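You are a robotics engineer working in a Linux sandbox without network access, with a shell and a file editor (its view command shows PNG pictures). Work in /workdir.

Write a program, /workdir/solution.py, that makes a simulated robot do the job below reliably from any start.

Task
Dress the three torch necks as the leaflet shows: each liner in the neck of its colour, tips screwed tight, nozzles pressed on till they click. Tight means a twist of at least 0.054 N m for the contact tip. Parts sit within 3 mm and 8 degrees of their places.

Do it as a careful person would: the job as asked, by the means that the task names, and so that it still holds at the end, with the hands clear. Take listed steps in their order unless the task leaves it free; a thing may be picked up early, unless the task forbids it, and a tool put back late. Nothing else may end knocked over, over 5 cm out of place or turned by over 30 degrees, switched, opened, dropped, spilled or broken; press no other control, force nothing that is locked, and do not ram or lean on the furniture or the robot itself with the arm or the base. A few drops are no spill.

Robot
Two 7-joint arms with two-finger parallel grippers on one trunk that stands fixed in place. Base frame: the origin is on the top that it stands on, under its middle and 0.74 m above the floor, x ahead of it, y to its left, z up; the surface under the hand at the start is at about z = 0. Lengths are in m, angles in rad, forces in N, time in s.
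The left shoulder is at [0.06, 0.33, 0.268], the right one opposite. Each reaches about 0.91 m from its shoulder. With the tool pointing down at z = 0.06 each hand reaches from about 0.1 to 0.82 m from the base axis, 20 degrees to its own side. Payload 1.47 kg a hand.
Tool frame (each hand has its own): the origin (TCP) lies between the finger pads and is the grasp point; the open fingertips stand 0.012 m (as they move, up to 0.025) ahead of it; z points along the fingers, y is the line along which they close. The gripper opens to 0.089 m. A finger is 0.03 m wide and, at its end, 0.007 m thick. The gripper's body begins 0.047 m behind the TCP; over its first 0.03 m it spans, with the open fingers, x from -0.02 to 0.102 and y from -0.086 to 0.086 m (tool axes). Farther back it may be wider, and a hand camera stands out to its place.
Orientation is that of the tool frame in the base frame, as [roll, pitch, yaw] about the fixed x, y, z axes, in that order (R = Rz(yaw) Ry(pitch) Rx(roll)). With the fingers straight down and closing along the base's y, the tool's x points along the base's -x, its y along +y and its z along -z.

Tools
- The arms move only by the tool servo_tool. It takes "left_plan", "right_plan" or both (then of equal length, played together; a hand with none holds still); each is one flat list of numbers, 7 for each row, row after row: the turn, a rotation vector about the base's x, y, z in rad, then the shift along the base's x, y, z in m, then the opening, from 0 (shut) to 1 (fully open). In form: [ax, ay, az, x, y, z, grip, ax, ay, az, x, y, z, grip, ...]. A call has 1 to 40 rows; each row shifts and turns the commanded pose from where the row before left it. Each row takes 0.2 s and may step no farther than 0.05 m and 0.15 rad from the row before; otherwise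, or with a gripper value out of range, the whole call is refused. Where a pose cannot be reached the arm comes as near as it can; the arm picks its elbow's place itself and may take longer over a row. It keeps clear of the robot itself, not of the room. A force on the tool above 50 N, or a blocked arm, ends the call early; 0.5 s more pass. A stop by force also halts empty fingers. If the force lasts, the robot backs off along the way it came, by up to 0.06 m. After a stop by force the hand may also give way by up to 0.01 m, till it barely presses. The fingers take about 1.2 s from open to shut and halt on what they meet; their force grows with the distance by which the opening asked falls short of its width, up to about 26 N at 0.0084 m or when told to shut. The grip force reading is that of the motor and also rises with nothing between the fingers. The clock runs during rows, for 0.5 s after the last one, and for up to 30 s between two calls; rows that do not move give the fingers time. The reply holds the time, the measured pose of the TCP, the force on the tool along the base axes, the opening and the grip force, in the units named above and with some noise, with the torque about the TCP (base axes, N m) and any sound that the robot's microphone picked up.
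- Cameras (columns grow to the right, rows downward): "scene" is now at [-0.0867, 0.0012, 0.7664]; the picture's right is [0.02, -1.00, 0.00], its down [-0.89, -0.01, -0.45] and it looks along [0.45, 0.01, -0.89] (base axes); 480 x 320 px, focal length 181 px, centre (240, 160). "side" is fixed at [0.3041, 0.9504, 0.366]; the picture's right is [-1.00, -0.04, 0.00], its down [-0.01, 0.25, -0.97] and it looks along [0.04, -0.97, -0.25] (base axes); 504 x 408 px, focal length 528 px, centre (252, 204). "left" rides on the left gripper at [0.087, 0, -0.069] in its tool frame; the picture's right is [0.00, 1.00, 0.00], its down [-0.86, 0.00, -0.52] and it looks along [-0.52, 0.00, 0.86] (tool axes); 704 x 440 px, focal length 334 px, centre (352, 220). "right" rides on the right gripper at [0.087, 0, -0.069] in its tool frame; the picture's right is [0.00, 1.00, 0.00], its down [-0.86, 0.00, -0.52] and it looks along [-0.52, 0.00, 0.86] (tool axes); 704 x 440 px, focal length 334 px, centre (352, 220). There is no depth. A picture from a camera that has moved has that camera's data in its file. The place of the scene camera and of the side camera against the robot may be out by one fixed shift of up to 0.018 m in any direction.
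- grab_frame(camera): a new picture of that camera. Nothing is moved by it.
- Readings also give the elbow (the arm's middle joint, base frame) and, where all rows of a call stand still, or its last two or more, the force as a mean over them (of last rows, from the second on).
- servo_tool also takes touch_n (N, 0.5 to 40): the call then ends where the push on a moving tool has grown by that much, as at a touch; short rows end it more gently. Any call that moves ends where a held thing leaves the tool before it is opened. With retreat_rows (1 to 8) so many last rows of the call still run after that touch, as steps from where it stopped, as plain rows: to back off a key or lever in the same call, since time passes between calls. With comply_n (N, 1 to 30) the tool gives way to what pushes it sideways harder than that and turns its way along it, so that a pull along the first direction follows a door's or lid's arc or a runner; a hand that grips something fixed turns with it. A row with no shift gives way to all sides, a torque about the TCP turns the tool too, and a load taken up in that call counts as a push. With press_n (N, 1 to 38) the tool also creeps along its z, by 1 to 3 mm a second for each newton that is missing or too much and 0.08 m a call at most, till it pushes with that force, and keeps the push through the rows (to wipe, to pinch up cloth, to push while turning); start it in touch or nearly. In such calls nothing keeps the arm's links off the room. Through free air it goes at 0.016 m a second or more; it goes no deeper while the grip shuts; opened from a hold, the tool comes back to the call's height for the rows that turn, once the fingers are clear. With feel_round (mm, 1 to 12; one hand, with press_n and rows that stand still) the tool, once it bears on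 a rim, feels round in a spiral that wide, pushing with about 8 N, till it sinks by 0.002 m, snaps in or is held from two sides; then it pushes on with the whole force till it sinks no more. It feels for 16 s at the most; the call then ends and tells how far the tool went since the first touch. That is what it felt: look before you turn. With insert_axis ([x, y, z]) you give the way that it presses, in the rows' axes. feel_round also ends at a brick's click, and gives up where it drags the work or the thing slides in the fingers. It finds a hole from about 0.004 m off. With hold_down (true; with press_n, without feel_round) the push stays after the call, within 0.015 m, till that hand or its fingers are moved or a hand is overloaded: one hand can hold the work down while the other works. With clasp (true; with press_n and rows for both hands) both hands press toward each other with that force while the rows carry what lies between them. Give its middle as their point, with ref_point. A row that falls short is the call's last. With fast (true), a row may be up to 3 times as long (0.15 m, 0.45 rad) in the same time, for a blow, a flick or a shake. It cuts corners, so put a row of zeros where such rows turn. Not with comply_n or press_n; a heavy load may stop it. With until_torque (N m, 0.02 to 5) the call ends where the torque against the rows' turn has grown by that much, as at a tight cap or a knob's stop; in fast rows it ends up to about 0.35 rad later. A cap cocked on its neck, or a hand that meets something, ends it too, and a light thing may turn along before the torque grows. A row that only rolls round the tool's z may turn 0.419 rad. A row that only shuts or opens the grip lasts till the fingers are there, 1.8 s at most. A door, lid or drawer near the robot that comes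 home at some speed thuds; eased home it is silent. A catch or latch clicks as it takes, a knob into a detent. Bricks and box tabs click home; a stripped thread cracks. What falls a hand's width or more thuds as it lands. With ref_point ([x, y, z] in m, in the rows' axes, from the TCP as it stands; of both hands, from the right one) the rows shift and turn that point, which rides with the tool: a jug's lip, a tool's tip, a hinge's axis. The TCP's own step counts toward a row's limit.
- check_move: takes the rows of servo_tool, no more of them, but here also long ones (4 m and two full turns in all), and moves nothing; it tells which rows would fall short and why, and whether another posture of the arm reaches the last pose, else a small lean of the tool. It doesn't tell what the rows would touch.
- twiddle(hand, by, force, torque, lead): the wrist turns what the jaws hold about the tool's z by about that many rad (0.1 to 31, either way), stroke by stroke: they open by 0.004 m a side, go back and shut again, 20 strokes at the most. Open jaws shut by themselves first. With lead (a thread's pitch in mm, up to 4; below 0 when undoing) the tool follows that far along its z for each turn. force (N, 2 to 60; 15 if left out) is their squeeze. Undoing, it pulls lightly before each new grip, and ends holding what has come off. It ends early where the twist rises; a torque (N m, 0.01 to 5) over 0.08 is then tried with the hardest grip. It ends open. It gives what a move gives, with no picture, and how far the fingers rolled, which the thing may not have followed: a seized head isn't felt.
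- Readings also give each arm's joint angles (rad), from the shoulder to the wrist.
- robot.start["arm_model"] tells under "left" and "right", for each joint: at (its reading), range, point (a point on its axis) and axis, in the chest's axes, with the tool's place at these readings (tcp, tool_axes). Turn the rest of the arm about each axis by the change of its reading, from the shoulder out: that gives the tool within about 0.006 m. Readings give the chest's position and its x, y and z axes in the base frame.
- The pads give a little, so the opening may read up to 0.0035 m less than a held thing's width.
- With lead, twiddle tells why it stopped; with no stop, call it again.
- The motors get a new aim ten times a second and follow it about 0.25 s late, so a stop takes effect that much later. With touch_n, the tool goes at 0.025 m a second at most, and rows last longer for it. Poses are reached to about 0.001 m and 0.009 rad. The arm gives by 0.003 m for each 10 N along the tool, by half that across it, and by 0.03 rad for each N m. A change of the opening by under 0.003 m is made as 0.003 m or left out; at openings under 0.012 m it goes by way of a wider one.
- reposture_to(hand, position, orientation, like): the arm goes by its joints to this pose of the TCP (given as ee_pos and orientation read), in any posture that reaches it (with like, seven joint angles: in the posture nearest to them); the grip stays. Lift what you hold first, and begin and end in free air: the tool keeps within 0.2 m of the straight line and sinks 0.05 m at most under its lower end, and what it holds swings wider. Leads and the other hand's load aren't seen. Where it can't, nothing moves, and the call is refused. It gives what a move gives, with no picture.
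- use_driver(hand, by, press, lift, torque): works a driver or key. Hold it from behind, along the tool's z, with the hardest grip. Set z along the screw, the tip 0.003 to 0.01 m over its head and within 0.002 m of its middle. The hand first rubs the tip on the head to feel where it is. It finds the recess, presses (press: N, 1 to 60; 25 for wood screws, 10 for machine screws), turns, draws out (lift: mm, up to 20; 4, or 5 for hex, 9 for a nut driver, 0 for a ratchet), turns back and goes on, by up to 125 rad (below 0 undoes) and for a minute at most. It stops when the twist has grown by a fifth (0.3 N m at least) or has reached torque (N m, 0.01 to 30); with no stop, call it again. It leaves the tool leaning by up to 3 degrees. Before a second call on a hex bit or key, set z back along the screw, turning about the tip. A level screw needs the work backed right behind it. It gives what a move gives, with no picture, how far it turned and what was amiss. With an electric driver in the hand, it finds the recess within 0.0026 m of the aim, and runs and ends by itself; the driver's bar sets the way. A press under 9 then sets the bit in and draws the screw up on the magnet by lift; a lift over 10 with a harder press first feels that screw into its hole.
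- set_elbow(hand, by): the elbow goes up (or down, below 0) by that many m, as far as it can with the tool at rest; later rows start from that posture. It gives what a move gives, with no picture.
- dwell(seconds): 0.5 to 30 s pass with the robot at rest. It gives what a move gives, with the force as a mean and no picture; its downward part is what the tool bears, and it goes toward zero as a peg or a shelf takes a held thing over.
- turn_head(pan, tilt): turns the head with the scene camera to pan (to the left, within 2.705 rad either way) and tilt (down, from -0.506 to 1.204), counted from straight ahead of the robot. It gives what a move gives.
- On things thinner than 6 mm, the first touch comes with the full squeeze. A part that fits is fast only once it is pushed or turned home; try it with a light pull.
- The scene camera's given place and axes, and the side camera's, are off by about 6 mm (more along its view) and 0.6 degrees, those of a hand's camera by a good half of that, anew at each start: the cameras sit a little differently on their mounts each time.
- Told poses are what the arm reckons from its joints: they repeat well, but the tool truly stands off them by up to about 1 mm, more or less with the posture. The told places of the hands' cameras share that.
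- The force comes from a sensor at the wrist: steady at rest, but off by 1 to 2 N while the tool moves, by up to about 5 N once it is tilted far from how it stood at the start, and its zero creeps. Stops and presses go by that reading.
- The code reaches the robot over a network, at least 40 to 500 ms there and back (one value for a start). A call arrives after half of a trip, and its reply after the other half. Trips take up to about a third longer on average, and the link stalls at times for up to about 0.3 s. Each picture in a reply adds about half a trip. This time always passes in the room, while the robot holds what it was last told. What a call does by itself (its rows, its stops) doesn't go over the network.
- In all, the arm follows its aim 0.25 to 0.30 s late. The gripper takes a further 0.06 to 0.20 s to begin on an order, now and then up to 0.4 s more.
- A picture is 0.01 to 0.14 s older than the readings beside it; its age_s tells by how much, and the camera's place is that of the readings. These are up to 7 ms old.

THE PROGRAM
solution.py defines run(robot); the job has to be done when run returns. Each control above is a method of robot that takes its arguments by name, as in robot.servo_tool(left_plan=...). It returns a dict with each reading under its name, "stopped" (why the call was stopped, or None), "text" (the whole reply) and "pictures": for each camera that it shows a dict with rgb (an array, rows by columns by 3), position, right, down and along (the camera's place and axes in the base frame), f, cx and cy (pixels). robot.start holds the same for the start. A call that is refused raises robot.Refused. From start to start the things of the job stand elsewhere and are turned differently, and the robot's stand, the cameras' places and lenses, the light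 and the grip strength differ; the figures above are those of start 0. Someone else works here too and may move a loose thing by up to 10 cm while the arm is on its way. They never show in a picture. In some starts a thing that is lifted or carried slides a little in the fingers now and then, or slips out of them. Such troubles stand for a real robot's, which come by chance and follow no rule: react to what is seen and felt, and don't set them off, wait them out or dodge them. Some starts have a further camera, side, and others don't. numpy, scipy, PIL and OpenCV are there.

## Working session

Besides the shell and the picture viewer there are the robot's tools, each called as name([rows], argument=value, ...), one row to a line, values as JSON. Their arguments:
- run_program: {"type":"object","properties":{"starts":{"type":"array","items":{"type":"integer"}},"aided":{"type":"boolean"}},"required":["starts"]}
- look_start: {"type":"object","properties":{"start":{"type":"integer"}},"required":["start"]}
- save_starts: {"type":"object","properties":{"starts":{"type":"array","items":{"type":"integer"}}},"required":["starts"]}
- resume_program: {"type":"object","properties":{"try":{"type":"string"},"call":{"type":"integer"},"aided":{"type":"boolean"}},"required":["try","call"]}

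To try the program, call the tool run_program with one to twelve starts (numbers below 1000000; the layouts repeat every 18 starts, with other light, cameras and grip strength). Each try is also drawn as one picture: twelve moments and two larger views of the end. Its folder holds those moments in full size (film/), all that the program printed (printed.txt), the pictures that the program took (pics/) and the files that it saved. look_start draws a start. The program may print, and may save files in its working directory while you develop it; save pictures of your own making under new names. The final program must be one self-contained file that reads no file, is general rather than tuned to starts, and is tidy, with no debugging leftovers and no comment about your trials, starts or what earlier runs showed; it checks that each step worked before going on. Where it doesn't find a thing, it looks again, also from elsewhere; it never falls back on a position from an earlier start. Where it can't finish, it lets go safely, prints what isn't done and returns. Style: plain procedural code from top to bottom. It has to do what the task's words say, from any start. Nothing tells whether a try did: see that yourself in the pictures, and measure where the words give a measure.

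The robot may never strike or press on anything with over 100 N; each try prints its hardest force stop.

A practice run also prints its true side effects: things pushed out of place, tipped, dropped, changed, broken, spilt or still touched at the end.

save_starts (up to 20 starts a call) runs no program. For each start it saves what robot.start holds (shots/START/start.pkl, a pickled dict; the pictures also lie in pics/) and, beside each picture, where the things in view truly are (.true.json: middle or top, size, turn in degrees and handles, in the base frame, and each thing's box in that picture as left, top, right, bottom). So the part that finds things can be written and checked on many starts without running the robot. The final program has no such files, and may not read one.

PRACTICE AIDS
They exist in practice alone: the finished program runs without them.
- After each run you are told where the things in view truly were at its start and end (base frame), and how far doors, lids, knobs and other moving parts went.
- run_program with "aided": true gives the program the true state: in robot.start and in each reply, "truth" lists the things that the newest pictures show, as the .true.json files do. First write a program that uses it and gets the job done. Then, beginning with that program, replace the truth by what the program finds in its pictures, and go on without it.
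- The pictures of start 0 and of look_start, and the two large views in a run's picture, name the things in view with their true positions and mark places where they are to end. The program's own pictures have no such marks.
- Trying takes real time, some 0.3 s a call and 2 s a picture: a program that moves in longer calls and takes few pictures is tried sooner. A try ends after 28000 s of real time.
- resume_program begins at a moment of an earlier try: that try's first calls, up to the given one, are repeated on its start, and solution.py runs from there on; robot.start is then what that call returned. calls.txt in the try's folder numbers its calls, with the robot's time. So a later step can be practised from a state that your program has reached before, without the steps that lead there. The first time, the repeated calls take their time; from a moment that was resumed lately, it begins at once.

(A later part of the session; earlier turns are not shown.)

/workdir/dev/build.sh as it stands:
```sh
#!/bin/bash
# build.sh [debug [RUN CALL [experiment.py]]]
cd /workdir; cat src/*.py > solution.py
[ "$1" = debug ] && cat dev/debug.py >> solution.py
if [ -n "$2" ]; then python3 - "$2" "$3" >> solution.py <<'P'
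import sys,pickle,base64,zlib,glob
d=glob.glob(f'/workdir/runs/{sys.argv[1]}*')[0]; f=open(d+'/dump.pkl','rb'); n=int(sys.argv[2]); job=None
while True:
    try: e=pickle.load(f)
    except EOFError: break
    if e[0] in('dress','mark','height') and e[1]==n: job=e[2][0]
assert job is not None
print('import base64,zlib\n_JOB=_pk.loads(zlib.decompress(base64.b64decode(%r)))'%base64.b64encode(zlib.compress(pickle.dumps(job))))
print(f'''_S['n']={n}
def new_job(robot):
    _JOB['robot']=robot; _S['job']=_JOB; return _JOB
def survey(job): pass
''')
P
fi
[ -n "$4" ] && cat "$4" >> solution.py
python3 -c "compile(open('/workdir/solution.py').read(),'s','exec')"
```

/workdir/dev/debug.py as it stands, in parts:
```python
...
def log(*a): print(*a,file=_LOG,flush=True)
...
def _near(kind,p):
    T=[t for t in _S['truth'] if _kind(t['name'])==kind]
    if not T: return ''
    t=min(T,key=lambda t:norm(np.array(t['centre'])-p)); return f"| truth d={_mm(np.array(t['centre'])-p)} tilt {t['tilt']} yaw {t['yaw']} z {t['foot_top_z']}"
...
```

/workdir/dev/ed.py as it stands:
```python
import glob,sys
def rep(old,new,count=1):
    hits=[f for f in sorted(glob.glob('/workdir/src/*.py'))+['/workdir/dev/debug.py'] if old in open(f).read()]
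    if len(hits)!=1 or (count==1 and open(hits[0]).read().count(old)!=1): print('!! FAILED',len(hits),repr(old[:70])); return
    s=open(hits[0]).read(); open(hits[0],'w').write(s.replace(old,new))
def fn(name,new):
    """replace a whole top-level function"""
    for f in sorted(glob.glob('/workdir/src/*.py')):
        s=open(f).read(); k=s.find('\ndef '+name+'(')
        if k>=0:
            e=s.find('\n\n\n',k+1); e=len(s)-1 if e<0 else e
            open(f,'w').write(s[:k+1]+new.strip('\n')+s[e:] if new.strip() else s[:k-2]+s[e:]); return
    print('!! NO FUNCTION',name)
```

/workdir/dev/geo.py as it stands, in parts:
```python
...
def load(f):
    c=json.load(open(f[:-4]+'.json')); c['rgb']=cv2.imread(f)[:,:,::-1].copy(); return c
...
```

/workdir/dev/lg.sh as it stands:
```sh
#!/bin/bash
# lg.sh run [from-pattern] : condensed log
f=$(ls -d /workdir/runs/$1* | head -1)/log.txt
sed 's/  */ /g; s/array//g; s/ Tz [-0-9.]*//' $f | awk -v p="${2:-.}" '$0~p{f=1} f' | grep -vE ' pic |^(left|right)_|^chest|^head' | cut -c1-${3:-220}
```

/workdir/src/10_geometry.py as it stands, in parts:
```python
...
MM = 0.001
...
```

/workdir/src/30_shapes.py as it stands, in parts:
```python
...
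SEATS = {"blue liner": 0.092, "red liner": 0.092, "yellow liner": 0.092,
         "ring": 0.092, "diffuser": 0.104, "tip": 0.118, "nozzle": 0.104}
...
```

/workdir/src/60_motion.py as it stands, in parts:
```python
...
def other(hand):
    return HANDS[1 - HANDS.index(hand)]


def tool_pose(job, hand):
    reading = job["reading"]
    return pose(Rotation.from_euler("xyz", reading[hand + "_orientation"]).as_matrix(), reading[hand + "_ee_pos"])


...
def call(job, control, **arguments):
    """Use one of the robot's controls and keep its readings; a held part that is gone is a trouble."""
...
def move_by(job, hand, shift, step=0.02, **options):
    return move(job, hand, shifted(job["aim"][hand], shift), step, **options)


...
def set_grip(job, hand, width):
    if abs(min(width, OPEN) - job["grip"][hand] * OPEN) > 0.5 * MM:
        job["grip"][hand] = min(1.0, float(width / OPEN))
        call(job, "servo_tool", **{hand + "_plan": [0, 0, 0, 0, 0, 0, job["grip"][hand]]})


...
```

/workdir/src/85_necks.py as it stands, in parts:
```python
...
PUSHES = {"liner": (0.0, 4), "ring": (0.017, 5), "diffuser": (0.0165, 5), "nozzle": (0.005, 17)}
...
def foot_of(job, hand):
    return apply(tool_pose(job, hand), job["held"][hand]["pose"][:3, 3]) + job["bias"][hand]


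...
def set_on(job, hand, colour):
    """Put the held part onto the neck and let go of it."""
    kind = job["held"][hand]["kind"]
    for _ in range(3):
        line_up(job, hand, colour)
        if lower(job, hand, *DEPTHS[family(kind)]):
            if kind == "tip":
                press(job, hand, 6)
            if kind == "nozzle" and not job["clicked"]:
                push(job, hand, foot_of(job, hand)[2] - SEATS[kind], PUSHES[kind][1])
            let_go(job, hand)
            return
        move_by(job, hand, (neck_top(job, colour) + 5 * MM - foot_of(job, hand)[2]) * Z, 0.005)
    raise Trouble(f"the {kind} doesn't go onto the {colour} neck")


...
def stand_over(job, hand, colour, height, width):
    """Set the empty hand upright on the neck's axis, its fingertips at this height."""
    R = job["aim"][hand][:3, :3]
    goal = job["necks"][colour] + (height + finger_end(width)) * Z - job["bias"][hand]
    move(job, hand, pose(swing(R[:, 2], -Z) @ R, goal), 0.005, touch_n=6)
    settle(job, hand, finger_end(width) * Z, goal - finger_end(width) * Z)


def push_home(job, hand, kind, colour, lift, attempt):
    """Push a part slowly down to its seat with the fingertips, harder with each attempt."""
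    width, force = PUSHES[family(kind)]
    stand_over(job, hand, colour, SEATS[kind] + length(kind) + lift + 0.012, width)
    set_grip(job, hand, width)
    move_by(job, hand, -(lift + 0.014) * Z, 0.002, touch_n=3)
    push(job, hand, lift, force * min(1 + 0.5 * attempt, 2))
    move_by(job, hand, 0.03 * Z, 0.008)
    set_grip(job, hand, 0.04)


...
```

```bash
cd /workdir; cat dev/debug.py; cat dev/x7.py; sed -n 1,60p src/30_shapes.py; ls runs | tail -60
```

```text
# ================================================================ dev only
import pickle as _pk, time as _tm, traceback as _tb
np.set_printoptions(suppress=True,linewidth=220)
_LOG=open('log.txt','w'); _S={'n':0,'truth':[],'k':0}
_T0=_tm.time()
def log(*a): print(*a,file=_LOG,flush=True)
def _mm(v,d=1): return (np.asarray(v)*1000).round(d)
def _kind(n): return n.replace(' wire','') if 'liner' in n else n.split()[-1]
def _near(kind,p):
    T=[t for t in _S['truth'] if _kind(t['name'])==kind]
    if not T: return ''
    t=min(T,key=lambda t:norm(np.array(t['centre'])-p)); return f"| truth d={_mm(np.array(t['centre'])-p)} tilt {t['tilt']} yaw {t['yaw']} z {t['foot_top_z']}"
def _state(job): return {k:v for k,v in job.items() if k!='robot' and k!='reading'}|{'reading':{k:v for k,v in job['reading'].items() if k!='pictures'}}
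def _err(h,r):
    if 'job' not in _S: return ''
    T=tool_pose({'reading':r},h); A=_S['job']['aim'][h]
    return 'e %s %s'%(_mm(T[:3,3]-A[:3,3]),_mm(rotvec(T[:3,:3]@A[:3,:3].T),0))
class _Robot:
    def __init__(s,r): s._r=r; s.start=r.start; s.Refused=r.Refused
    def __getattr__(s,name):
        def f(**kw):
            _S['n']+=1
            try: r=getattr(s._r,name)(**kw)
            except s._r.Refused as e: log(' ',_S['n'],name,'REFUSED',e,*([joints_of(_S['job'],kw['hand']).round(2),np.round(kw['like'],2)] if 'like' in kw else [])); raise
            if 'truth' in r: _S['truth']=r['truth']
            if name=='grab_frame': _S['pic']=r['pictures'][kw['camera']]; log(' ',_S['n'],'pic',kw['camera']); return r
            if name=='check_move':
                if 'fall short' in r['text']: log('  check',r['text'][:300])
                return r
            h=kw.get('hand') or ('left' if 'left_plan' in kw else 'right' if 'right_plan' in kw else _S.get('h','left')); _S['h']=h
            extra=[l[:110].replace(': the force on the tool changed by as much as was asked; the commanded pose is now the measured one',' touch').replace(': the force on the tool changed by as much as was asked; the commanded pose is now',' touch') for l in r['text'].split('\n') if l and not l.startswith(('left_','right_','clock','chest','head','left joints','right joints','hardest press','stops so far'))]
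            opt={k:v for k,v in kw.items() if k in('touch_n','press_n','feel_round','torque','until_torque')}
            log(' ',_S['n'],name[:5],h[0],r['clock'],_mm(r[h+'_ee_pos']),'F',r[h+'_ft_force'],'Tz',r[h+'_ft_torque'][2],'w',r[h+'_grip_width'],opt or '',_err(h,r),
                (np.round(r[h+'_joint angles'],2),np.round(kw.get('like',0),2)) if any('reach' in e or 'block' in e for e in extra) or (name=='reposture_to' and np.abs(np.array(kw['like'])-r[h+'_joint angles']).max()>.15) else '',extra or '')
            return r
        return f
def _wrap(name,after=None,before=None):
    f=globals()[name]
    def g(*a,**k):
        t=_tm.process_time()
        if before: before(*a,**k)
        else: log(name,*[x for x in a if isinstance(x,(str,float))])
        r=f(*a,**k)
        if after: after(r,*a,**k)
        return r
    globals()[name]=g
def _dump(tag,*things):
    def slim(x):
        if isinstance(x,dict) and 'rgb' in x: return {k:v for k,v in x.items() if k in('tool','camera','width','f','centre','hand','boxes','balls','tint','n')}
        if isinstance(x,dict) and 'robot' in x: return _state(x)
        if isinstance(x,list): return [slim(y) for y in x]
        return x
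    with open('dump.pkl','ab') as f: _pk.dump((tag,_S['n'],[slim(x) for x in things],_S['truth']),f)
_nop=lambda *a,**k:None
_wrap('snap',lambda r,*a:r.update(n=_S['n']),_nop)
_wrap('sift',lambda r,views,kind,L:log('   sift %.2f'%r[0],_mm(middle(kind,r[1])),r[1][:3,2].round(2),_near(kind,middle(kind,r[1]))),lambda views,kind,L:_dump('sift',views,kind,L,_S['job']))
_wrap('scan',None,lambda job,kind,spot,count,L:log('scan',_mm(spot,0),count,len(L)))
for _n in('pick','pass_over','put_down','bring_to_neck','set_on','finish','push_home','screw_tight','make_safe','examine'): _wrap(_n)
def _b(job,kind,colour): log('=====',kind,colour,'after call',_S['n'],'cpu',round(_tm.process_time()),'wall',round(_tm.time()-_T0)); _S['k']=0; _dump('dress',job,kind,colour)
_wrap('dress',None,_b); _wrap('new_job',lambda r,*a:_S.update(job=r),_nop)
def _a(r,job):
    log('necks',{c:_mm(p[:2]) for c,p in job['necks'].items()})
    for p in sorted(job['parts'],key=lambda p:p['kind']): log('   part',p['kind'],_mm(middle(p['kind'],p['pose']),0),p['pose'][:3,2].round(2),round(p['fit'],2))
_wrap('survey',_a)
def _a(r,job,view):
    if view['n']>40:
        for p in job['parts']:
            c=middle(p['kind'],p['pose'])
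            if p['seen'] and (norm(c-eye(view))<.19 or p['fit']<SURE): log('   part',p['kind'],_mm(c),'yaw %.0f rise %.2f'%(np.degrees(np.arctan2(p['pose'][1,2],p['pose'][0,2])),p['pose'][2,2]),'seen %.2f fit %.2f'%(p['seen'],p['fit']),_near(p['kind'],c))
_wrap('update_parts',_a,lambda job,view:_dump('update',job,view))
_wrap('plan_grasp',lambda g,job,part,**k:log('   plan',part['kind'],_mm(middle(part['kind'],part['pose'])[:2],0),g and (g['use'],g['hand'],round(float(g['cost']),1),'tilt %.0f'%np.degrees(np.arccos(-g['tool'][2,2])))),_nop)
def _a(r,job,hand,views):
    H=job['held'][hand]; T=shifted(tool_pose(job,hand),job['bias'].get(hand,0))@H['pose']; c=middle(H['kind'],T)
    log('   gauge fit %.2f'%r,'in tool',_mm(H['pose'][:3,3]),H['pose'][:3,2].round(3),'moved',_mm(H['pose'][:3,3]-_S['was'][:3,3]),'foot',_mm(T[:3,3]),T[:3,2].round(3),'bias',{h[0]:_mm(b) for h,b in job['bias'].items()},_near(H['kind'],c))
def _b(job,hand,views): _S['was']=job['held'][hand]['pose']; _dump('gauge',job,hand,views)
_wrap('gauge',_a,_b)
_wrap('lower',lambda r,job,hand,*d:log('   lowered to',_mm(foot_of(job,hand)),_near(job['held'][hand]['kind'],foot_of(job,hand))),_nop)
_wrap('height_on_neck',lambda r,job,kind,colour,views:log('   lift',r and _mm(r),_near(kind,job['necks'][colour]+(SEATS[kind]+length(kind)/2)*Z)),lambda job,kind,colour,views:_dump('height',job,kind,colour,views))
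_wrap('free_fit',lambda r,views,kind,T:log('   free fit %.2f'%r[1],_mm(middle(kind,r[0])),r[0][:3,2].round(2),_near(kind,middle(kind,r[0]))),lambda views,kind,T:_dump('free',views,kind,T))
_print=print
def print(*a,**k):
    _print(*a,**k)
    if 'file' not in k:
        log('!!!',*a); _S['k']+=1
        if __import__('sys').exc_info()[0] in(ValueError,KeyError,IndexError): log('!!! CRASHLIKE',_tb.format_exc())
        if _S['k']>6 or isinstance(a[0],Hopeless): raise _Abort
class _Abort(BaseException): pass
_run=run
def run(robot):
    try: _run(_Robot(robot))
    except _Abort: pass
    except Exception: log("!!! CRASH",_tb.format_exc())
    finally: log('cpu',round(_tm.process_time()),'wall',round(_tm.time()-_T0))
_push=push
def push(job,hand,way,force):
    if job['held'][hand] and len(job['dressed']['blue'])==5 and len(job['dressed']['red'])==4: log('skip gripped push'); return
    _push(job,hand,way,force)


# ---------------------------------------------------------------- shapes of the parts

# Outer profile from foot to top as (height, radius), and the bores at the foot and at the top, in mm.
LINER = ([(0, 2.5), (50, 2.5)], (0, 0))
SHAPES = {
    "blue liner": LINER, "red liner": LINER, "yellow liner": LINER,
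    "ring": ([(0, 11.5), (12, 11.5)], (7.3, 7.3)),
    "diffuser": ([(0, 10), (14, 10)], (7.3, 7.3)),
    "tip": ([(0, 6.6), (14, 6.6), (14, 6), (25.4, 6), (37.2, 3.6)], (4.5, 0)),
    "nozzle": ([(0, 12.8), (12, 12.8), (12, 12), (32, 12), (54, 9.3)], (0, 7.6)),
    "collar": ([(77, 11.2), (92, 11.2)], (0, 0)),
    "stem": ([(92, 6.85), (117, 6.85), (118.5, 5.65), (118.5, 4.25), (127, 4.0)], (0, 0)),
}
# The height of each part's foot when it is home, and how much of its length the fingers leave bare to put it there.
SEATS = {"blue liner": 0.092, "red liner": 0.092, "yellow liner": 0.092,
         "ring": 0.092, "diffuser": 0.104, "tip": 0.118, "nozzle": 0.104}
BARE = {"blue liner": 0.034, "red liner": 0.034, "yellow liner": 0.034,
        "ring": 0.003, "diffuser": 0.004, "tip": 0.016, "nozzle": 0.027}


def profile(kind):
    return np.array(SHAPES[kind][0], float) * MM


def length(kind):
    return profile(kind)[-1, 0]


def radius(kind):
    return profile(kind)[:, 1].max()


def middle(kind, T):
    return apply(T, length(kind) / 2 * Z)


def part_box(kind, T, margin=0.0):
    r = radius(kind) + margin
    return box(T, [-r, -r, profile(kind)[0, 0] - margin], [r, r, length(kind) + margin])


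def flipped(kind, T):
    """The same room taken up, end for end."""
    return T @ pose(turn(np.pi * X), length(kind) * Z)


def inside_solid(kind, points, eyes):
    """Whether the way from each point to its eye leads through the solid; all in the solid's axes."""
    heights, radii = profile(kind).T
    rays = eyes[:, None] - points
    nearest = -(points[..., :2] * rays[..., :2]).sum(-1) / ((rays[..., :2] ** 2).sum(-1) + 1e-12)
    levels = (heights - points[..., 2:]) / (rays[..., 2:] + 1e-12)
    steps = np.concatenate([np.maximum(nearest, 2e-4)[..., None], levels], axis=-1)
    probes = points[..., None, :] + steps[..., None] * rays[..., None, :]
    wall = np.interp(probes[..., 2], heights + np.linspace(-1e-6, 1e-6, len(heights)), radii, left=0, right=0)
    off_axis = norm(probes[..., :2])
    through_bore = (off_axis[..., 1:] < (min(SHAPES[kind][1]) + 0.1) * MM).all(-1)
    return ((steps > 1e-4) & (steps < 1) & (off_axis < wall - 0.2 * MM)).any(-1) & ~through_bore
019_start26
019_start27
019_start28
019_start32
019_start34
019_start35
019_start38
019_start47
019_start49
019_start51
020_start4
021_start16
021_start8
021_start9
022_start8
023_start16
023_start8
023_start9
024_start19
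024_start27
024_start47
024_start54
024_start57
024_start58
024_start59
024_start60
024_start66
024_start67
024_start68
024_start69
025_start58
026_start70
026_start71
026_start72
026_start73
026_start74
026_start75
026_start76
026_start77
026_start78
026_start79
026_start80
026_start81
027_start79
028_start82
028_start83
028_start84
028_start85
028_start86
028_start87
028_start88
028_start89
028_start90
028_start91
028_start92
028_start93
029_start3
030_start3
031_start3
032_start3
```

```bash
cd /workdir; dev/lg.sh 028_start89 '===== nozzle' 250 | grep -v 'repos' | head -150
```

```text
===== nozzle blue after call 487 cpu 81 wall 904
pick nozzle
 plan nozzle [ 218. -389.] ('shift', 'right', 6.9, 'tilt 36')
 plan nozzle [458. -57.] ('pass', 'right', 2.5, 'tilt 0')
 plan nozzle [ 445. -306.] ('pass', 'right', 1.9, 'tilt 0')
 491 servo r 1008.6 [ 481.4 -274.3 236.3] F [0.9, 0.2, 1.0] w 0.0393 e [ 0.1 -0.7 -0.3] [-4. -1. 1.] 
 part nozzle [ 444. -304.6 12.8] yaw 93 rise 0.00 seen 0.69 fit 0.93 | truth d=[-0. 1.6 0.2] tilt 90 yaw 93.0 z [0.0, 0.026]
 plan nozzle [ 444. -305.] ('pass', 'right', 1.7, 'tilt 0')
 496 servo r 1014.7 [ 444.5 -324. 71.6] F [0.8, 0.0, 0.9] w 0.0393 e [-0.5 -0.5 -0.1] [ 3. -1. 3.] 
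 498 servo r 1017.4 [ 444.9 -324.1 26.4] F [0.7, 0.0, 0.7] w 0.0393 {'touch_n': 5} e [-0.1 -0.6 -0.3] [ 3. -1. 3.] 
 499 servo r 1018.9 [ 444.7 -324.1 26.4] F [0.8, -0.3, 0.9] w 0.0256 e [-0.3 -0.6 -0.3] [ 3. -3. 3.] 
 500 servo r 1020.3 [ 444.9 -323.5 81. ] F [0.7, 0.1, 0.2] w 0.0256 e [-0.1 0. -0.7] [ 2. -1. 3.] 
pass_over right
 506 servo l 1033.0 [ 48.9 710.1 340. ] F [-0.1, 0.2, 0.0] w 0.0397 e [-0.1 0.3 -0. ] [-4. -2. 1.] 
 gauge fit 0.52 in tool [9.2 0.2 9.8] [-1. 0.002 -0.001] moved [ 1.7 0.2 -3.8] foot [236.4 37.7 79.3] [-0.001 0.691 0.723] bias {'l': ([-0.5, -0.8, -0.4]), 'r': ([-4.1, 0.9, -2.5])} | truth d=[3.6 3.7 2.2] tilt 44 yaw -90.0 z [0.072, 0.129]
 512 servo l 1043.0 [240.3 97. 144.2] F [-0.4, 0.1, -0.1] w 0.0397 e [-0.2 0.1 -0.4] [ 1. 1. -2.] 
 513 servo l 1045.5 [240.7 72.6 119.1] F [-0.3, -0.3, -0.2] w 0.0397 {'touch_n': 4} e [ 0.2 -0.1 -0.3] [ 1. 1. -0.] 
 514 servo l 1047.0 [240.9 73.6 118.2] F [0.5, 4.3, -0.1] w 0.0256 e [ 0.4 0.9 -1.2] [6. 1. 2.] 
 515 servo r 1049.5 [240.3 35. 95.6] F [0.8, -0.1, 0.7] w 0.0416 e [ 0.3 -1.6 0.1] [3. 2. 0.] 
 516 servo r 1050.7 [239.9 0.2 130.2] F [0.4, -0.2, 0.9] w 0.0416 e [-0.1 -0.5 0. ] [ 4. 4. -1.] 
bring_to_neck left nozzle blue
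 524 servo l 1065.7 [483.4 -23. 346.2] F [-0.3, -0.5, -0.1] w 0.0256 e [-0.4 0.2 -0.3] [ 1. -2. 0.] 
 525 servo l 1066.8 [506.8 -23.3 339.8] F [-0.1, 0.2, 0.1] w 0.0256 e [-0.1 0.5 -0.7] [-5. 0. -2.] 
 526 servo l 1067.9 [506.3 -26.2 316.5] F [0.1, 0.1, -0.1] w 0.0256 e [ 0.3 0. -0.6] [-1. -3. 5.] 
 530 servo r 1077.1 [ 434.2 -119. 237.9] F [0.8, -0.1, 0.9] w 0.0888 e [-0.1 -0.2 0.4] [-1. 1. 3.] 
set_on left blue
 gauge fit 0.39 in tool [-2.9 -0. 50.8] [ 0.07 0.001 -0.998] moved [-3.4 -0. -1. ] foot [343.6 -64.3 176.3] [-0.073 -0.001 0.997] bias {'l': ([-0.4, -0.3, -0.2]), 'r': ([-3.8, 2.5, -2. ])} | truth d=[-0.6 0.4 1.8] tilt 0 yaw -90.0 z [0.178, 0.232]
 534 servo l 1080.3 [340.6 -64. 211.1] F [0.0, 0.2, -0.2] w 0.0256 {'touch_n': 5} e [-0.3 0.5 -0.2] [ 5. -2. -3.] 
 gauge fit 0.36 in tool [-2.4 -0. 50.4] [ 0.052 0.002 -0.999] moved [ 0.5 -0. -0.4] foot [339.2 -64. 160.8] [ 0.016 -0.005 1. ] bias {'l': ([-0.4, -0.3, 0.2]), 'r': ([-3.6, 2.4, -1.9])} | truth d=[-0.7 0.1 1.2] tilt 4 yaw -90.0 z [0.162, 0.217]
 538 servo l 1082.1 [340.8 -64.1 210.3] F [0.1, 0.2, -0.6] w 0.0256 {'touch_n': 5} e [ 0.4 0.4 -0.2] [-1. -1. -2.] 
 539 servo l 1089.0 [341.1 -64.5 167.1] F [0.3, 0.2, 0.9] w 0.0256 {'touch_n': 3} e [0.7 0. 8.6] [-0. 0. -2.] ['stopped in row 31 (left hand): the force on the tool changed by as much as was asked; the commanded pose now l']
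 540 servo l 1093.0 [339.8 -64.6 158.2] F [0.7, 0.1, 0.8] w 0.0256 {'press_n': 8, 'feel_round': 3} e [-0.6 -0.1 -8.9] [-5. -5. -2.] ['the left tool went since the first touch: [-0.0015, 0.0002, -0.0088]', 'stopped in row 5 (left hand): it sank and be
 lowered to [339.5 -65.1 107.9] | truth d=[-0.5 0.1 28.1] tilt 3 yaw -90.0 z [0.109, 0.164]
 541 servo l 1099.8 [341.7 -64.9 147.6] F [-0.9, 4.7, 14.0] w 0.0256 {'touch_n': 17} e [ 1.9 -0.3 7.5] [ 0. -2. 2.] ['heard: snap']
 542 servo l 1102.0 [341.7 -64.8 147.5] F [0.0, 0.2, 0.2] w 0.038 e [ 1.9 -0.2 7.4] [ 0. -2. 2.] 
finish left nozzle blue
 543 servo l 1103.8 [339.5 -64. 210.4] F [-0.2, 0.2, 0.0] w 0.038 e [-0.3 0.6 -0.2] [-2. -3. 2.] 
 lift -0.0 | truth d=[ 0.1 -0.2 0. ] tilt 1 yaw -90.0 z [0.104, 0.158]
===== nozzle red after call 545 cpu 103 wall 1012
pick nozzle
 plan nozzle [ 218. -389.] ('shift', 'right', 7.0, 'tilt 36')
 plan nozzle [458. -57.] ('pass', 'right', 2.4, 'tilt 0')
 550 servo r 1133.7 [ 434.2 -118.9 237.6] F [0.8, 0.0, 0.9] w 0.0399 e [-0.1 -0.1 0.1] [-1. 1. 3.] 
 part nozzle [459. -59.4 12.8] yaw 134 rise 0.00 seen 0.75 fit 0.91 | truth d=[-1. 1.4 0.2] tilt 90 yaw 134.0 z [0.0, 0.026]
 plan nozzle [459. -59.] ('pass', 'right', 2.3, 'tilt 0')
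 554 servo r 1138.0 [472.7 -72.8 71.4] F [0.6, -0.1, 0.6] w 0.0399 e [ 0.5 0.3 -0.3] [ 1. -1. 2.] 
 556 servo r 1140.7 [472.1 -73.2 26.6] F [0.7, -0.2, 0.8] w 0.0399 {'touch_n': 5} e [-0.1 -0.1 -0.1] [-0. 0. 2.] 
 557 servo r 1142.2 [472. -73.2 26.6] F [0.6, 0.0, 1.0] w 0.0256 e [-0.2 -0.1 -0.1] [-0. 0. 2.] 
 558 servo r 1143.6 [472.2 -73.4 80.9] F [0.6, -0.3, -0.1] w 0.0256 e [ 0. -0.3 -0.8] [-0. 0. 2.] 
pass_over right
 563 servo l 1154.0 [ 49.4 710. 339.8] F [0.0, 0.4, -0.2] w 0.0407 e [ 0.4 0.2 -0.2] [-4. 1. -0.] 
 gauge fit 0.48 in tool [ 8.8 0.1 10.2] [-1. 0.002 0.005] moved [ 0.7 0.1 -3.6] foot [262. 132.2 79. ] [-0.004 0.703 0.711] bias {'l': ([-0.3, -0.2, 0.2]), 'r': ([-7.6, 4.3, -3.5])} | truth d=[ 7.1 -0.1 2.8] tilt 45 yaw -89.0 z [0.073, 0.129]
 569 servo l 1160.4 [269.4 189.5 144.1] F [0.1, -0.3, 0.0] w 0.0407 e [ 0.1 0.5 -0.3] [ 3. 4. -1.] 
 570 servo l 1162.9 [269. 164.6 119.2] F [-0.3, -0.2, -0.1] w 0.0407 {'touch_n': 4} e [-0.4 0.2 -0.3] [ 5. 4. -3.] 
 571 servo l 1164.4 [268.6 165.7 118. ] F [0.9, 3.0, 0.2] w 0.0256 e [-0.8 1.3 -1.5] [ 6. -5. -1.] 
 572 servo r 1166.5 [270. 124.7 97.2] F [1.0, 0.2, 0.5] w 0.0416 e [ 0. -2.2 1.2] [-4. -1. 3.] 
 573 servo r 1167.7 [270.4 90.7 130.5] F [0.8, 0.1, 0.3] w 0.0416 e [ 0.4 -0.3 -0.4] [-4. -1. 1.] 
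bring_to_neck left nozzle red
 583 servo r 1189.3 [ 444.3 -177.9 236.8] F [0.9, 0.1, 0.8] w 0.0884 e [-0.3 0.2 -0.4] [-0. -2. 4.] 
set_on left red
 gauge fit 0.32 in tool [-0.4 -0. 50.7] [-0.018 0.001 -1. ] moved [-1.1 -0. -1.2] foot [ 339.8 -151. 176. ] [0.019 0.01 1. ] bias {'l': ([-0.9, -0.5, -0.3]), 'r': ([-3.8, 1.3, -2. ])} | truth d=[-0.3 0.7 1. ] tilt 0 yaw 101.0 z [0.177, 0.231]
 587 servo l 1191.8 [ 339.4 -149.9 210.6] F [-0.3, 0.2, -0.4] w 0.0256 {'touch_n': 5} e [ 0.2 -0.1 -0.5] [-2. 4. -0.] 
 gauge fit 0.36 in tool [-0.7 -0. 50.2] [-0.006 0.001 -1. ] moved [-0.3 0. -0.4] foot [ 339.8 -150.1 160.2] [-0.008 0. 1. ] bias {'l': ([-1. , -0.4, -0.2]), 'r': ([-3.9, 1.4, -2. ])} | truth d=[-0.6 0.1 0.8] tilt 1 yaw 101.0 z [0.161, 0.216]
 591 servo l 1193.8 [ 339.8 -150. 211. ] F [-0.1, 0.2, -0.5] w 0.0256 {'touch_n': 5} e [ 0.2 -0.1 0.4] [ 1. -1. -0.] 
 592 servo l 1201.4 [ 339.8 -149.9 162.1] F [0.4, -0.1, -0.7] w 0.0256 {'touch_n': 3} e [ 0.2 -0. 4.1] [ 3. -1. -0.] ['stopped in row 35 (left hand): the force on the tool changed by as much as was asked; the commanded pose now l']
 lowered to [ 339.9 -149.9 111.7] | truth d=[-0.9 -0.1 27.3] tilt 1 yaw 101.0 z [0.112, 0.167]
skip gripped push
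 593 servo l 1202.7 [ 340. -149.9 162.7] F [0.1, 0.2, 0.4] w 0.038 e [ 0.4 -0. 0.6] [ 3. -1. -0.] 
finish left nozzle red
 594 servo l 1204.3 [ 339.6 -149.8 218.8] F [0.1, 0.3, -0.1] w 0.038 e [-0. 0.1 1.4] [ 1. -1. 2.] 
 lift 8.1 | truth d=[-0.7 0. 9. ] tilt 1 yaw 101.0 z [0.113, 0.167]
push_home left nozzle red 0.008061761666233203
 597 servo l 1207.0 [ 339.8 -149.8 203.7] F [0.0, 0.1, 0.3] w 0.038 {'touch_n': 6} e [-0.5 -0. 0.4] [ 2. 0. -0.] 
 598 servo l 1208.4 [ 340. -149.8 203.8] F [0.1, 0.2, 0.3] w 0.0061 e [-0.3 -0. 0.5] [ 2. 0. -0.] 
 599 servo l 1211.1 [ 340.4 -150.4 191.1] F [-0.1, -0.1, 0.1] w 0.004 {'touch_n': 3} e [ 0.1 -0.6 9.8] [ 2. -2. 1.] ['stopped in row 10 (left hand): the force on the tool changed by as much as was asked; the commanded pose now l']
 600 servo l 1217.8 [ 340.7 -150.9 186.3] F [-0.2, 0.4, 0.0] w 0.004 {'touch_n': 17.0} e [ 0.4 -1.1 17.5] [-6. -6. 1.] ['heard: snap', 'stopped in row 30 (left hand): the force on the tool changed by as much as was asked; the commanded pose now l']
 601 servo l 1219.2 [ 340.5 -149.6 216.9] F [-0.1, 0.3, -0.2] w 0.004 e [0.2 0.2 0.6] [-2. 3. 2.] 
 602 servo l 1220.7 [ 340.5 -149.7 217.3] F [0.0, 0.0, 0.0] w 0.0399 e [0.2 0.1 1. ] [-2. 3. 2.] 
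 603 servo l 1221.6 [ 340.5 -149.7 217.4] F [0.1, 0.0, 0.0] w 0.0399 e [0.2 0.1 0.4] [-2. 3. 2.] 
 lift 1.6 | truth d=[ 0.3 -2. 1. ] tilt 5 yaw 101.0 z [0.104, 0.16]
===== nozzle yellow after call 605 cpu 129 wall 1129
pick nozzle
 plan nozzle [ 218. -389.] ('shift', 'right', 7.0, 'tilt 36')
 610 servo r 1246.4 [ 444.3 -177.9 236.7] F [1.1, 0.1, 0.8] w 0.0397 e [-0.3 0.2 -0.5] [-1. -1. 4.] 
 part nozzle [ 215.4 -389.3 12.8] yaw -17 rise 0.00 seen 0.64 fit 0.95 | truth d=[0.6 0.3 0.2] tilt 90 yaw -17.0 z [0.0, 0.026]
 plan nozzle [ 215. -389.] ('shift', 'right', 6.8, 'tilt 36')
 614 servo r 1268.1 [ 239.9 -397.1 65.9] F [1.1, 0.2, 0.8] w 0.0397 e [ 0. -0.4 -0.7] [ 2. -2. -0.] 
 616 servo r 1270.7 [ 214.6 -389.4 30.5] F [0.9, 0.4, 0.6] w 0.0397 {'touch_n': 5} e [ 0. -0.4 0.3] [ 3. -1. -0.] 
 617 servo r 1272.2 [ 214.8 -389.2 30.5] F [1.1, 0.6, 0.7] w 0.0256 e [ 0.2 -0.2 0.3] [ 2. -2. -0.] 
 618 servo r 1273.8 [ 245.5 -398.8 74.8] F [1.0, 0.3, 0.2] w 0.0256 e [-0. -0.4 0.1] [ 3. -1. -1.] 
put_down right
 623 servo r 1283.6 [180.6 -60.7 43. ] F [1.1, 0.2, 0.4] w 0.0256 e [ 0.6 -0.1 0.4] [ 3. 0. -5.] 
 624 servo r 1285.9 [180.4 -60.5 30.7] F [1.1, 0.2, 1.3] w 0.0256 {'touch_n': 3} e [0.4 0.1 3.1] [ 3. 0. -3.] ['stopped in row 8 (right hand): the force on the tool changed by as much as was asked; the commanded pose now l']
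 625 servo r 1287.0 [180.4 -60.5 30.6] F [1.2, 0.1, 0.9] w 0.038 e [ 0.4 0.1 -0.1] [ 3. 0. -3.] 
 626 servo r 1288.3 [180. -60.8 85.7] F [1.0, 0.1, 0.5] w 0.038 e [ 0. -0.2 -0. ] [ 5. 0. -3.] 
 part nozzle [178.2 -61.2 13. ] yaw 88 rise 0.00 seen 0.75 fit 0.68 | truth d=[-1.2 2.2 -0. ] tilt 90 yaw 178.0 z [-0.002, 0.028]
pick nozzle
 plan nozzle [178. -61.] ('pass', 'left', 1.9, 'tilt 0')
 part nozzle [177.3 -58.7 13. ] yaw 90 rise 0.00 seen 0.78 fit 0.85 | truth d=[-0.3 -0.3 -0. ] tilt 90 yaw 178.0 z [-0.002, 0.028]
 plan nozzle [177. -59.] ('pass', 'left', 1.8, 'tilt 0')
 639 servo l 1309.4 [177.6 -77.1 71.6] F [0.2, 0.1, -0.2] w 0.0399 e [ 0.4 0.7 -0.2] [ 1. 0. -4.] 
 641 servo l 1312.0 [177.2 -77.2 27. ] F [0.0, -0.1, -0.2] w 0.0399 {'touch_n': 5} e [-0. 0.6 0.2] [ 1. 0. -4.] 
 642 servo l 1313.6 [177.2 -77.1 27. ] F [0.4, 0.1, -0.1] w 0.0248 e [-0. 0.7 0.2] [ 1. 0. -4.] 
 643 servo l 1315.0 [177.2 -77.7 81.7] F [0.2, 0.0, -0.9] w 0.0248 e [-0. 0.2 -0.1] [ 0. 0. -2.] 
pass_over left
 648 servo r 1325.5 [ 49. -710.1 339.9] F [1.1, 0.1, 0.7] w 0.0407 e [-0.2 -0.2 -0.1] [ 0. 2. -1.] 
 gauge fit 0.45 in tool [ 8.1 0.1 14.5] [-1. 0.004 -0.003] moved [-0.6 0.1 0.5] foot [306.2 135.7 80. ] [-0.264 -0.643 0.719] bias {'l': ([-0.7, -0.5, -0.7]), 'r': ([-12.5, 2.9, -4.9])} | truth d=[0.9 0.6 0.6] tilt 44 yaw 47.0 z [0.069, 0.13]
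 654 servo r 1334.0 [283.8 80.4 142.9] F [1.1, -0.1, 0.8] w 0.0407 e [-0.1 0.2 -0.4] [ 0. -2. -1.] 
 655 servo r 1336.5 [293.1 102.5 117.8] F [0.8, 0.0, 0.8] w 0.0407 {'touch_n': 4} e [-0. -0.2 -0.3] [ 0. -2. -1.] 
 656 servo r 1338.1 [293.1 102.5 118. ] F [0.9, 0.2, 1.2] w 0.0248 e [-0. -0.2 -0.1] [ 0. -2. -1.] 
 657 servo l 1339.3 [308.7 140.6 96.5] F [-0.1, -0.5, -0.5] w 0.0407 e [-0.2 -0.4 -0.1] [3. 2. 2.] 
 658 servo l 1340.6 [322.2 173.7 131.5] F [-0.2, -0.6, -0.6] w 0.0407 e [-0.7 -0.4 0.1] [2. 0. 4.] 
bring_to_neck right nozzle yellow
 663 servo r 1347.7 [324.4 103.3 176.9] F [0.8, -0.2, 0.0] w 0.0248 e [-0.3 -0.8 0.4] [4. 3. 3.] 
 664 servo r 1349.0 [324.1 101.4 237.8] F [1.3, -0.2, 0.2] w 0.0248 e [-0.6 -1. 0. ] [-1. 2. -4.] 
 665 servo r 1350.3 [292.5 102. 300. ] F [1.2, 0.0, -0.1] w 0.0248 e [-0.6 -0.5 -0. ] [-1. -0. 0.] 
 672 servo l 1363.8 [ 393.8 -141.4 236.7] F [-0.3, -0.5, -0.7] w 0.0888 e [-0.4 0.1 -0.6] [3. 2. 2.] 
set_on right yellow
 gauge fit 0.29 in tool [ 1.1 0. 48.8] [ 0.03 -0.001 -1. ] moved [ 0.9 0. -3.3] foot [ 340.8 -235.8 173.7] [-0.032 0.005 0.999] bias {'l': ([-0.3, 0.4, 0. ]), 'r': ([ 1.7, -0.6, -4.8])} | truth d=[1. 0.7 2.3] tilt 0 yaw 62.0 z [0.175, 0.23]
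 676 servo r 1366.0 [ 340.3 -235.7 213.6] F [1.2, 0.4, 0.4] w 0.0248 {'touch_n': 5} e [-0.2 -0.3 -0.2] [ 1. -0. 2.] 
 gauge fit 0.31 in tool [ 1.9 0. 47.9] [ 0.034 -0.002 -0.999] moved [ 0.8 -0. -0.9] foot [ 338.8 -235.6 161.4] [-0.004 -0. 1. ] bias {'l': ([-0.4, 0.3, -0. ]), 'r': ([ 1.8, -0.6, -4.4])} | truth d=[1.3 0.6 0.6] tilt 1 yaw 62.0 z [0.162, 0.216]
 680 servo r 1368.0 [ 341.6 -236. 212.3] F [0.8, 0.0, 0.5] w 0.0248 {'touch_n': 5} e [ 0.2 -0.5 -0.1] [4. 2. 2.] 
 681 servo r 1375.2 [ 341.4 -235.9 166.1] F [1.2, -0.4, 0.5] w 0.0248 {'touch_n': 3} e [-0. -0.4 5.9] [2. 3. 2.] ['stopped in row 33 (right hand): the force on the tool changed by as much as was asked; the commanded pose now ']
 lowered to [ 339.6 -235.7 113.9] | truth d=[ 1.4 0.7 27.1] tilt 2 yaw 62.0 z [0.114, 0.169]
 682 servo r 1382.8 [ 343.6 -236. 155.3] F [3.6, -1.4, 0.0] w 0.0248 {'touch_n': 17} e [ 2.2 -0.5 13.3] [ 1. -11. -0.] ['stopped in row 35 (right hand): the force on the tool changed by as much as was asked; the commanded pose now ']
 683 servo r 1384.1 [ 341.8 -235.4 155.1] F [1.1, 0.0, 0.8] w 0.0363 e [ 0.4 0.1 -0.2] [ 4. -2. -0.] 
finish right nozzle yellow
 684 servo r 1386.1 [ 340.9 -235.8 218.7] F [0.9, 0.2, 0.8] w 0.0363 e [-0.5 -0.3 0.5] [ 4. -4. -0.] 
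 lift 3.4 | truth d=[3.3 0.4 4. ] tilt 6 yaw 62.0 z [0.107, 0.164]
push_home right nozzle yellow 0.003383449941307993
 687 servo r 1388.9 [ 335.3 -233.5 207.4] F [1.1, 0.1, 1.0] w 0.0363 {'touch_n': 6} e [0. 0.3 0.3] [ 1. -0. -0.] 
 688 servo r 1390.4 [ 335.3 -233.4 207.2] F [1.2, 0.0, 0.9] w 0.0048 e [0. 0.4 0.1] [ 1. -0. -0.] 
 689 servo r 1392.9 [ 335.3 -233.5 189.5] F [1.0, 0.1, 1.0] w 0.0048 {'touch_n': 3} e [ 0. 0.3 -0.3] [-1. 2. -0.] 
 690 servo r 1397.5 [ 335.9 -233.4 187.8] F [1.3, 1.3, 2.6] w 0.0 {'touch_n': 17.0} e [ 0.6 0.4 15.6] [ 3. -1. -0.] ['stopped in row 20 (right hand): the force on the tool changed by as much as was asked; the commanded pose now ']
 691 servo r 1398.9 [ 334.9 -234. 217. ] F [1.1, -0.1, 0.6] w 0.004 e [-0.4 -0.2 -0.8] [ 2. -0. -0.] 
 692 servo r 1400.4 [ 335. -234. 216.9] F [1.2, 0.1, 0.8] w 0.0399 e [-0.3 -0.2 -0.9] [ 2. -0. -0.] 
 693 servo r 1401.3 [ 334.9 -234. 218. ] F [1.0, 0.0, 0.6] w 0.0399 e [-0.4 -0.2 -0.9] [ 2. -0. -0.] 
 lift 3.6 | truth d=[3.3 0.4 4. ] tilt 6 yaw 62.0 z [0.107, 0.164]
push_home right nozzle yellow 0.003618187981400932
 696 servo r 1403.9 [ 332.3 -232.5 210.5] F [1.0, 0.1, 0.8] w 0.0399 {'touch_n': 6} e [-0.4 0.1 -1.2] [ 2. -0. -0.] 
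 697 servo r 1405.4 [ 332.3 -232.5 210.5] F [1.1, 0.0, 0.8] w 0.0061 e [-0.4 0.1 -1.2] [ 2. -0. -0.] 
 698 servo r 1407.9 [ 332.9 -232.4 192.9] F [1.0, -0.2, 1.0] w 0.0061 {'touch_n': 3} e [ 0.2 0.2 -1.2] [ 2. 2. -0.] 
 699 servo r 1414.5 [ 333.5 -233. 187. ] F [0.4, 0.0, 4.0] w 0.0 {'touch_n': 25.5} e [ 0.8 -0.4 15.9] [-1. -3. -4.] ['stopped in row 30 (right hand): the force on the tool changed by as much as was asked; the commanded pose now ']
 700 servo r 1415.9 [ 332.4 -232.6 216.4] F [0.7, 0.1, 0.7] w 0.004 e [-0.3 -0. -0.6] [2. 3. 2.] 
 701 servo r 1417.4 [ 332.5 -232.8 216.5] F [0.9, 0.2, 0.7] w 0.0399 e [-0.2 -0.2 -0.5] [2. 3. 2.] 
 702 servo r 1418.3 [ 332.6 -232.5 218.4] F [0.7, 0.0, 1.2] w 0.0399 e [-0.1 0.1 -0.1] [2. 3. 2.] 
 lift 2.0 | truth d=[3.3 1.4 4. ] tilt 7 yaw 62.0 z [0.106, 0.164]
push_home right nozzle yellow 0.0019666988513149146
 705 servo r 1420.9 [ 329.9 -231. 213.4] F [1.1, 0.2, 0.9] w 0.0399 {'touch_n': 6} e [-0.1 0.4 -0.8] [2. 3. 2.] 
 706 servo r 1422.3 [ 329.9 -231. 213.4] F [1.1, 0.1, 0.9] w 0.0061 e [-0.1 0.4 -0.8] [2. 3. 2.] 
```

```bash
cd /workdir; cat > /tmp/e.py <<'E'
exec(open('dev/ed.py').read())
fn('push','''
def push(job, hand, force):
    """Bear down step by step till a click or this force, making up for the way the arm swerves under the load."""
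    begin, idle = tool_pose(job, hand)[:3, 3], job["reading"][hand + "_ft_force"][2]
    for _ in range(24):
        if job["clicked"] or job["reading"][hand + "_ft_force"][2] - idle > force:
            break
        swerve = (tool_pose(job, hand)[:3, 3] - begin) * [1, 1, 0]
        move_by(job, hand, -2 * MM * Z - swerve, 0.001, touch_n=15)
''')
rep('''            if kind == "nozzle" and not job["clicked"]:
                push(job, hand, foot_of(job, hand)[2] - SEATS[kind], PUSHES[kind][1])
''','')
rep("    push(job, hand, lift, force * min(1 + 0.5 * attempt, 2))","    push(job, hand, force * min(1 + 0.5 * attempt, 2))")
E
cp -r src /tmp/src_before; python3 /tmp/e.py
cat > dev/x9.py <<'E'
_fin=finish
def _tr(job,hand,tag):
    call(job,'grab_frame',camera=other(hand)); log('   ',tag,_near('nozzle',job['necks']['red']+.131*Z))
def finish(job,hand,kind,colour):
    r=_fin(job,hand,kind,colour)
    if colour=='red':
        for d in ([0,3,0],[0,0,0],[3,0,0],[0,0,0]):
            set_grip(job,hand,.04)
            stand_over(job,hand,colour,0.133,.024)
            set_grip(job,hand,0); _tr(job,hand,'gripped')
            move_by(job,hand,job['aim'][hand][:3,:3]@np.array(d)*MM,.001,touch_n=15); _tr(job,hand,'shifted %s'%d)
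            set_grip(job,hand,.04); _tr(job,hand,'released')
    return r
E
dev/build.sh debug 028_start89 545 dev/x9.py; grep -n '^54[3-7]' runs/028_start89/calls.txt | cut -c1-150; grep -c REFUSED runs/028_start89/log.txt; head -3 runs/028_start89/calls.txt | cut -c1-200;  grep -E ' (54[2-6]) ' runs/028_start89/log.txt | cut -c1-150; grep -E '^ *(54[0-9]|53[5-9])' runs/028_start89/calls.txt | cut -c1-150
```

```text
543:543 1129.5 s reposture_to
544:544 1132.0 s reposture_to
545:545 1133.7 s servo_tool
546:546 1135.2 s reposture_to
547:547 1136.6 s reposture_to
6
1 2.1 s reposture_to
2 4.7 s reposture_to
3 6.5 s reposture_to
  542 servo l 1102.0 [341.7 -64.8 147.5] F [0.0, 0.2, 0.2] Tz -0.02 w 0.038  e [ 1.9 -0.2  7.4] [ 0. -2.  2.]  
  543 servo l 1103.8 [339.5 -64.  210.4] F [-0.2, 0.2, 0.0] Tz -0.01 w 0.038  e [-0.3  0.6 -0.2] [-2. -3.  2.]  
  544 pic left
  545 pic right
===== nozzle red after call 545 cpu 103 wall 1012
  546 repos l 1125.1 [339.  -62.6 239.6] F [0.1, 0.2, 0.1] Tz -0.02 w 0.038  e [-0.6  0.8 -0.4] [-1. -1. -0.]  
535 1093.0 s servo_tool
536 1099.8 s servo_tool
537 1102.0 s servo_tool
538 1103.8 s servo_tool
539 1104.0 s grab_frame
540 1104.2 s grab_frame
541 1125.1 s reposture_to
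542 1127.0 s reposture_to
543 1129.5 s reposture_to
544 1132.0 s reposture_to
545 1133.7 s servo_tool
546 1135.2 s reposture_to
547 1136.6 s reposture_to
548 1136.7 s grab_frame
549 1138.0 s servo_tool
```

resume_program(try="028_start89", call=540, aided=true)

```text
start 89: the program ran to its end; ended at 1255 s after 95 calls; force stops 0; side effects: none; picture: runs/033_start89/film.png
truly, at the start (base frame, m): blue wire liner middle [0.405, 0.1, 0.029], turned -90.0 degrees; insulator ring middle [0.173, -0.159, 0.006], turned 128.0 degrees; gas diffuser middle [0.164, -0.241, 0.007], turned -92.0 degrees; red wire liner middle [0.405, 0.05, 0.029], turned -90.0 degrees; insulator ring middle [0.341, 0.086, 0.006], turned -53.0 degrees; gas diffuser middle [0.397, 0.26, 0.007], turned 0.0 degrees; yellow wire liner middle [0.405, 0.15, 0.029], turned -90.0 degrees; insulator ring middle [0.339, 0.133, 0.006], turned 121.0 degrees; gas diffuser middle [0.179, -0.203, 0.007], turned 168.0 degrees; contact tip middle [0.263, -0.092, 0.006], turned 123.0 degrees; plated nozzle middle [0.216, -0.389, 0.013], turned -17.0 degrees; contact tip middle [0.25, -0.514, 0.006], turned -45.0 degrees; plated nozzle middle [0.458, -0.058, 0.013], turned 134.0 degrees; contact tip middle [0.468, -0.384, 0.006], turned 26.0 degrees; plated nozzle middle [0.444, -0.303, 0.013], turned 93.0 degrees; leaflet middle [0.615, -0.119, 0.133], turned -93.0 degrees
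truly, at the end (base frame, m): insulator ring middle [0.34, -0.235, 0.098], turned 49.0 degrees; gas diffuser middle [0.34, -0.235, 0.111], turned 34.0 degrees; insulator ring middle [0.34, -0.065, 0.098], turned -122.0 degrees; gas diffuser middle [0.34, -0.065, 0.111], turned -58.0 degrees; insulator ring middle [0.34, -0.15, 0.098], turned 99.0 degrees; gas diffuser middle [0.34, -0.15, 0.111], turned -68.0 degrees; contact tip middle [0.34, -0.065, 0.137], turned -63.0 degrees; plated nozzle middle [0.216, -0.389, 0.013], turned -17.0 degrees; contact tip middle [0.34, -0.235, 0.137], turned 100.0 degrees; plated nozzle middle [0.34, -0.15, 0.131], turned 100.0 degrees; contact tip middle [0.34, -0.15, 0.137], turned -179.0 degrees; plated nozzle middle [0.341, -0.065, 0.131], turned -90.0 degrees; leaflet middle [0.615, -0.119, 0.133], turned -93.0 degrees
'right_grip_width'; trying again
```

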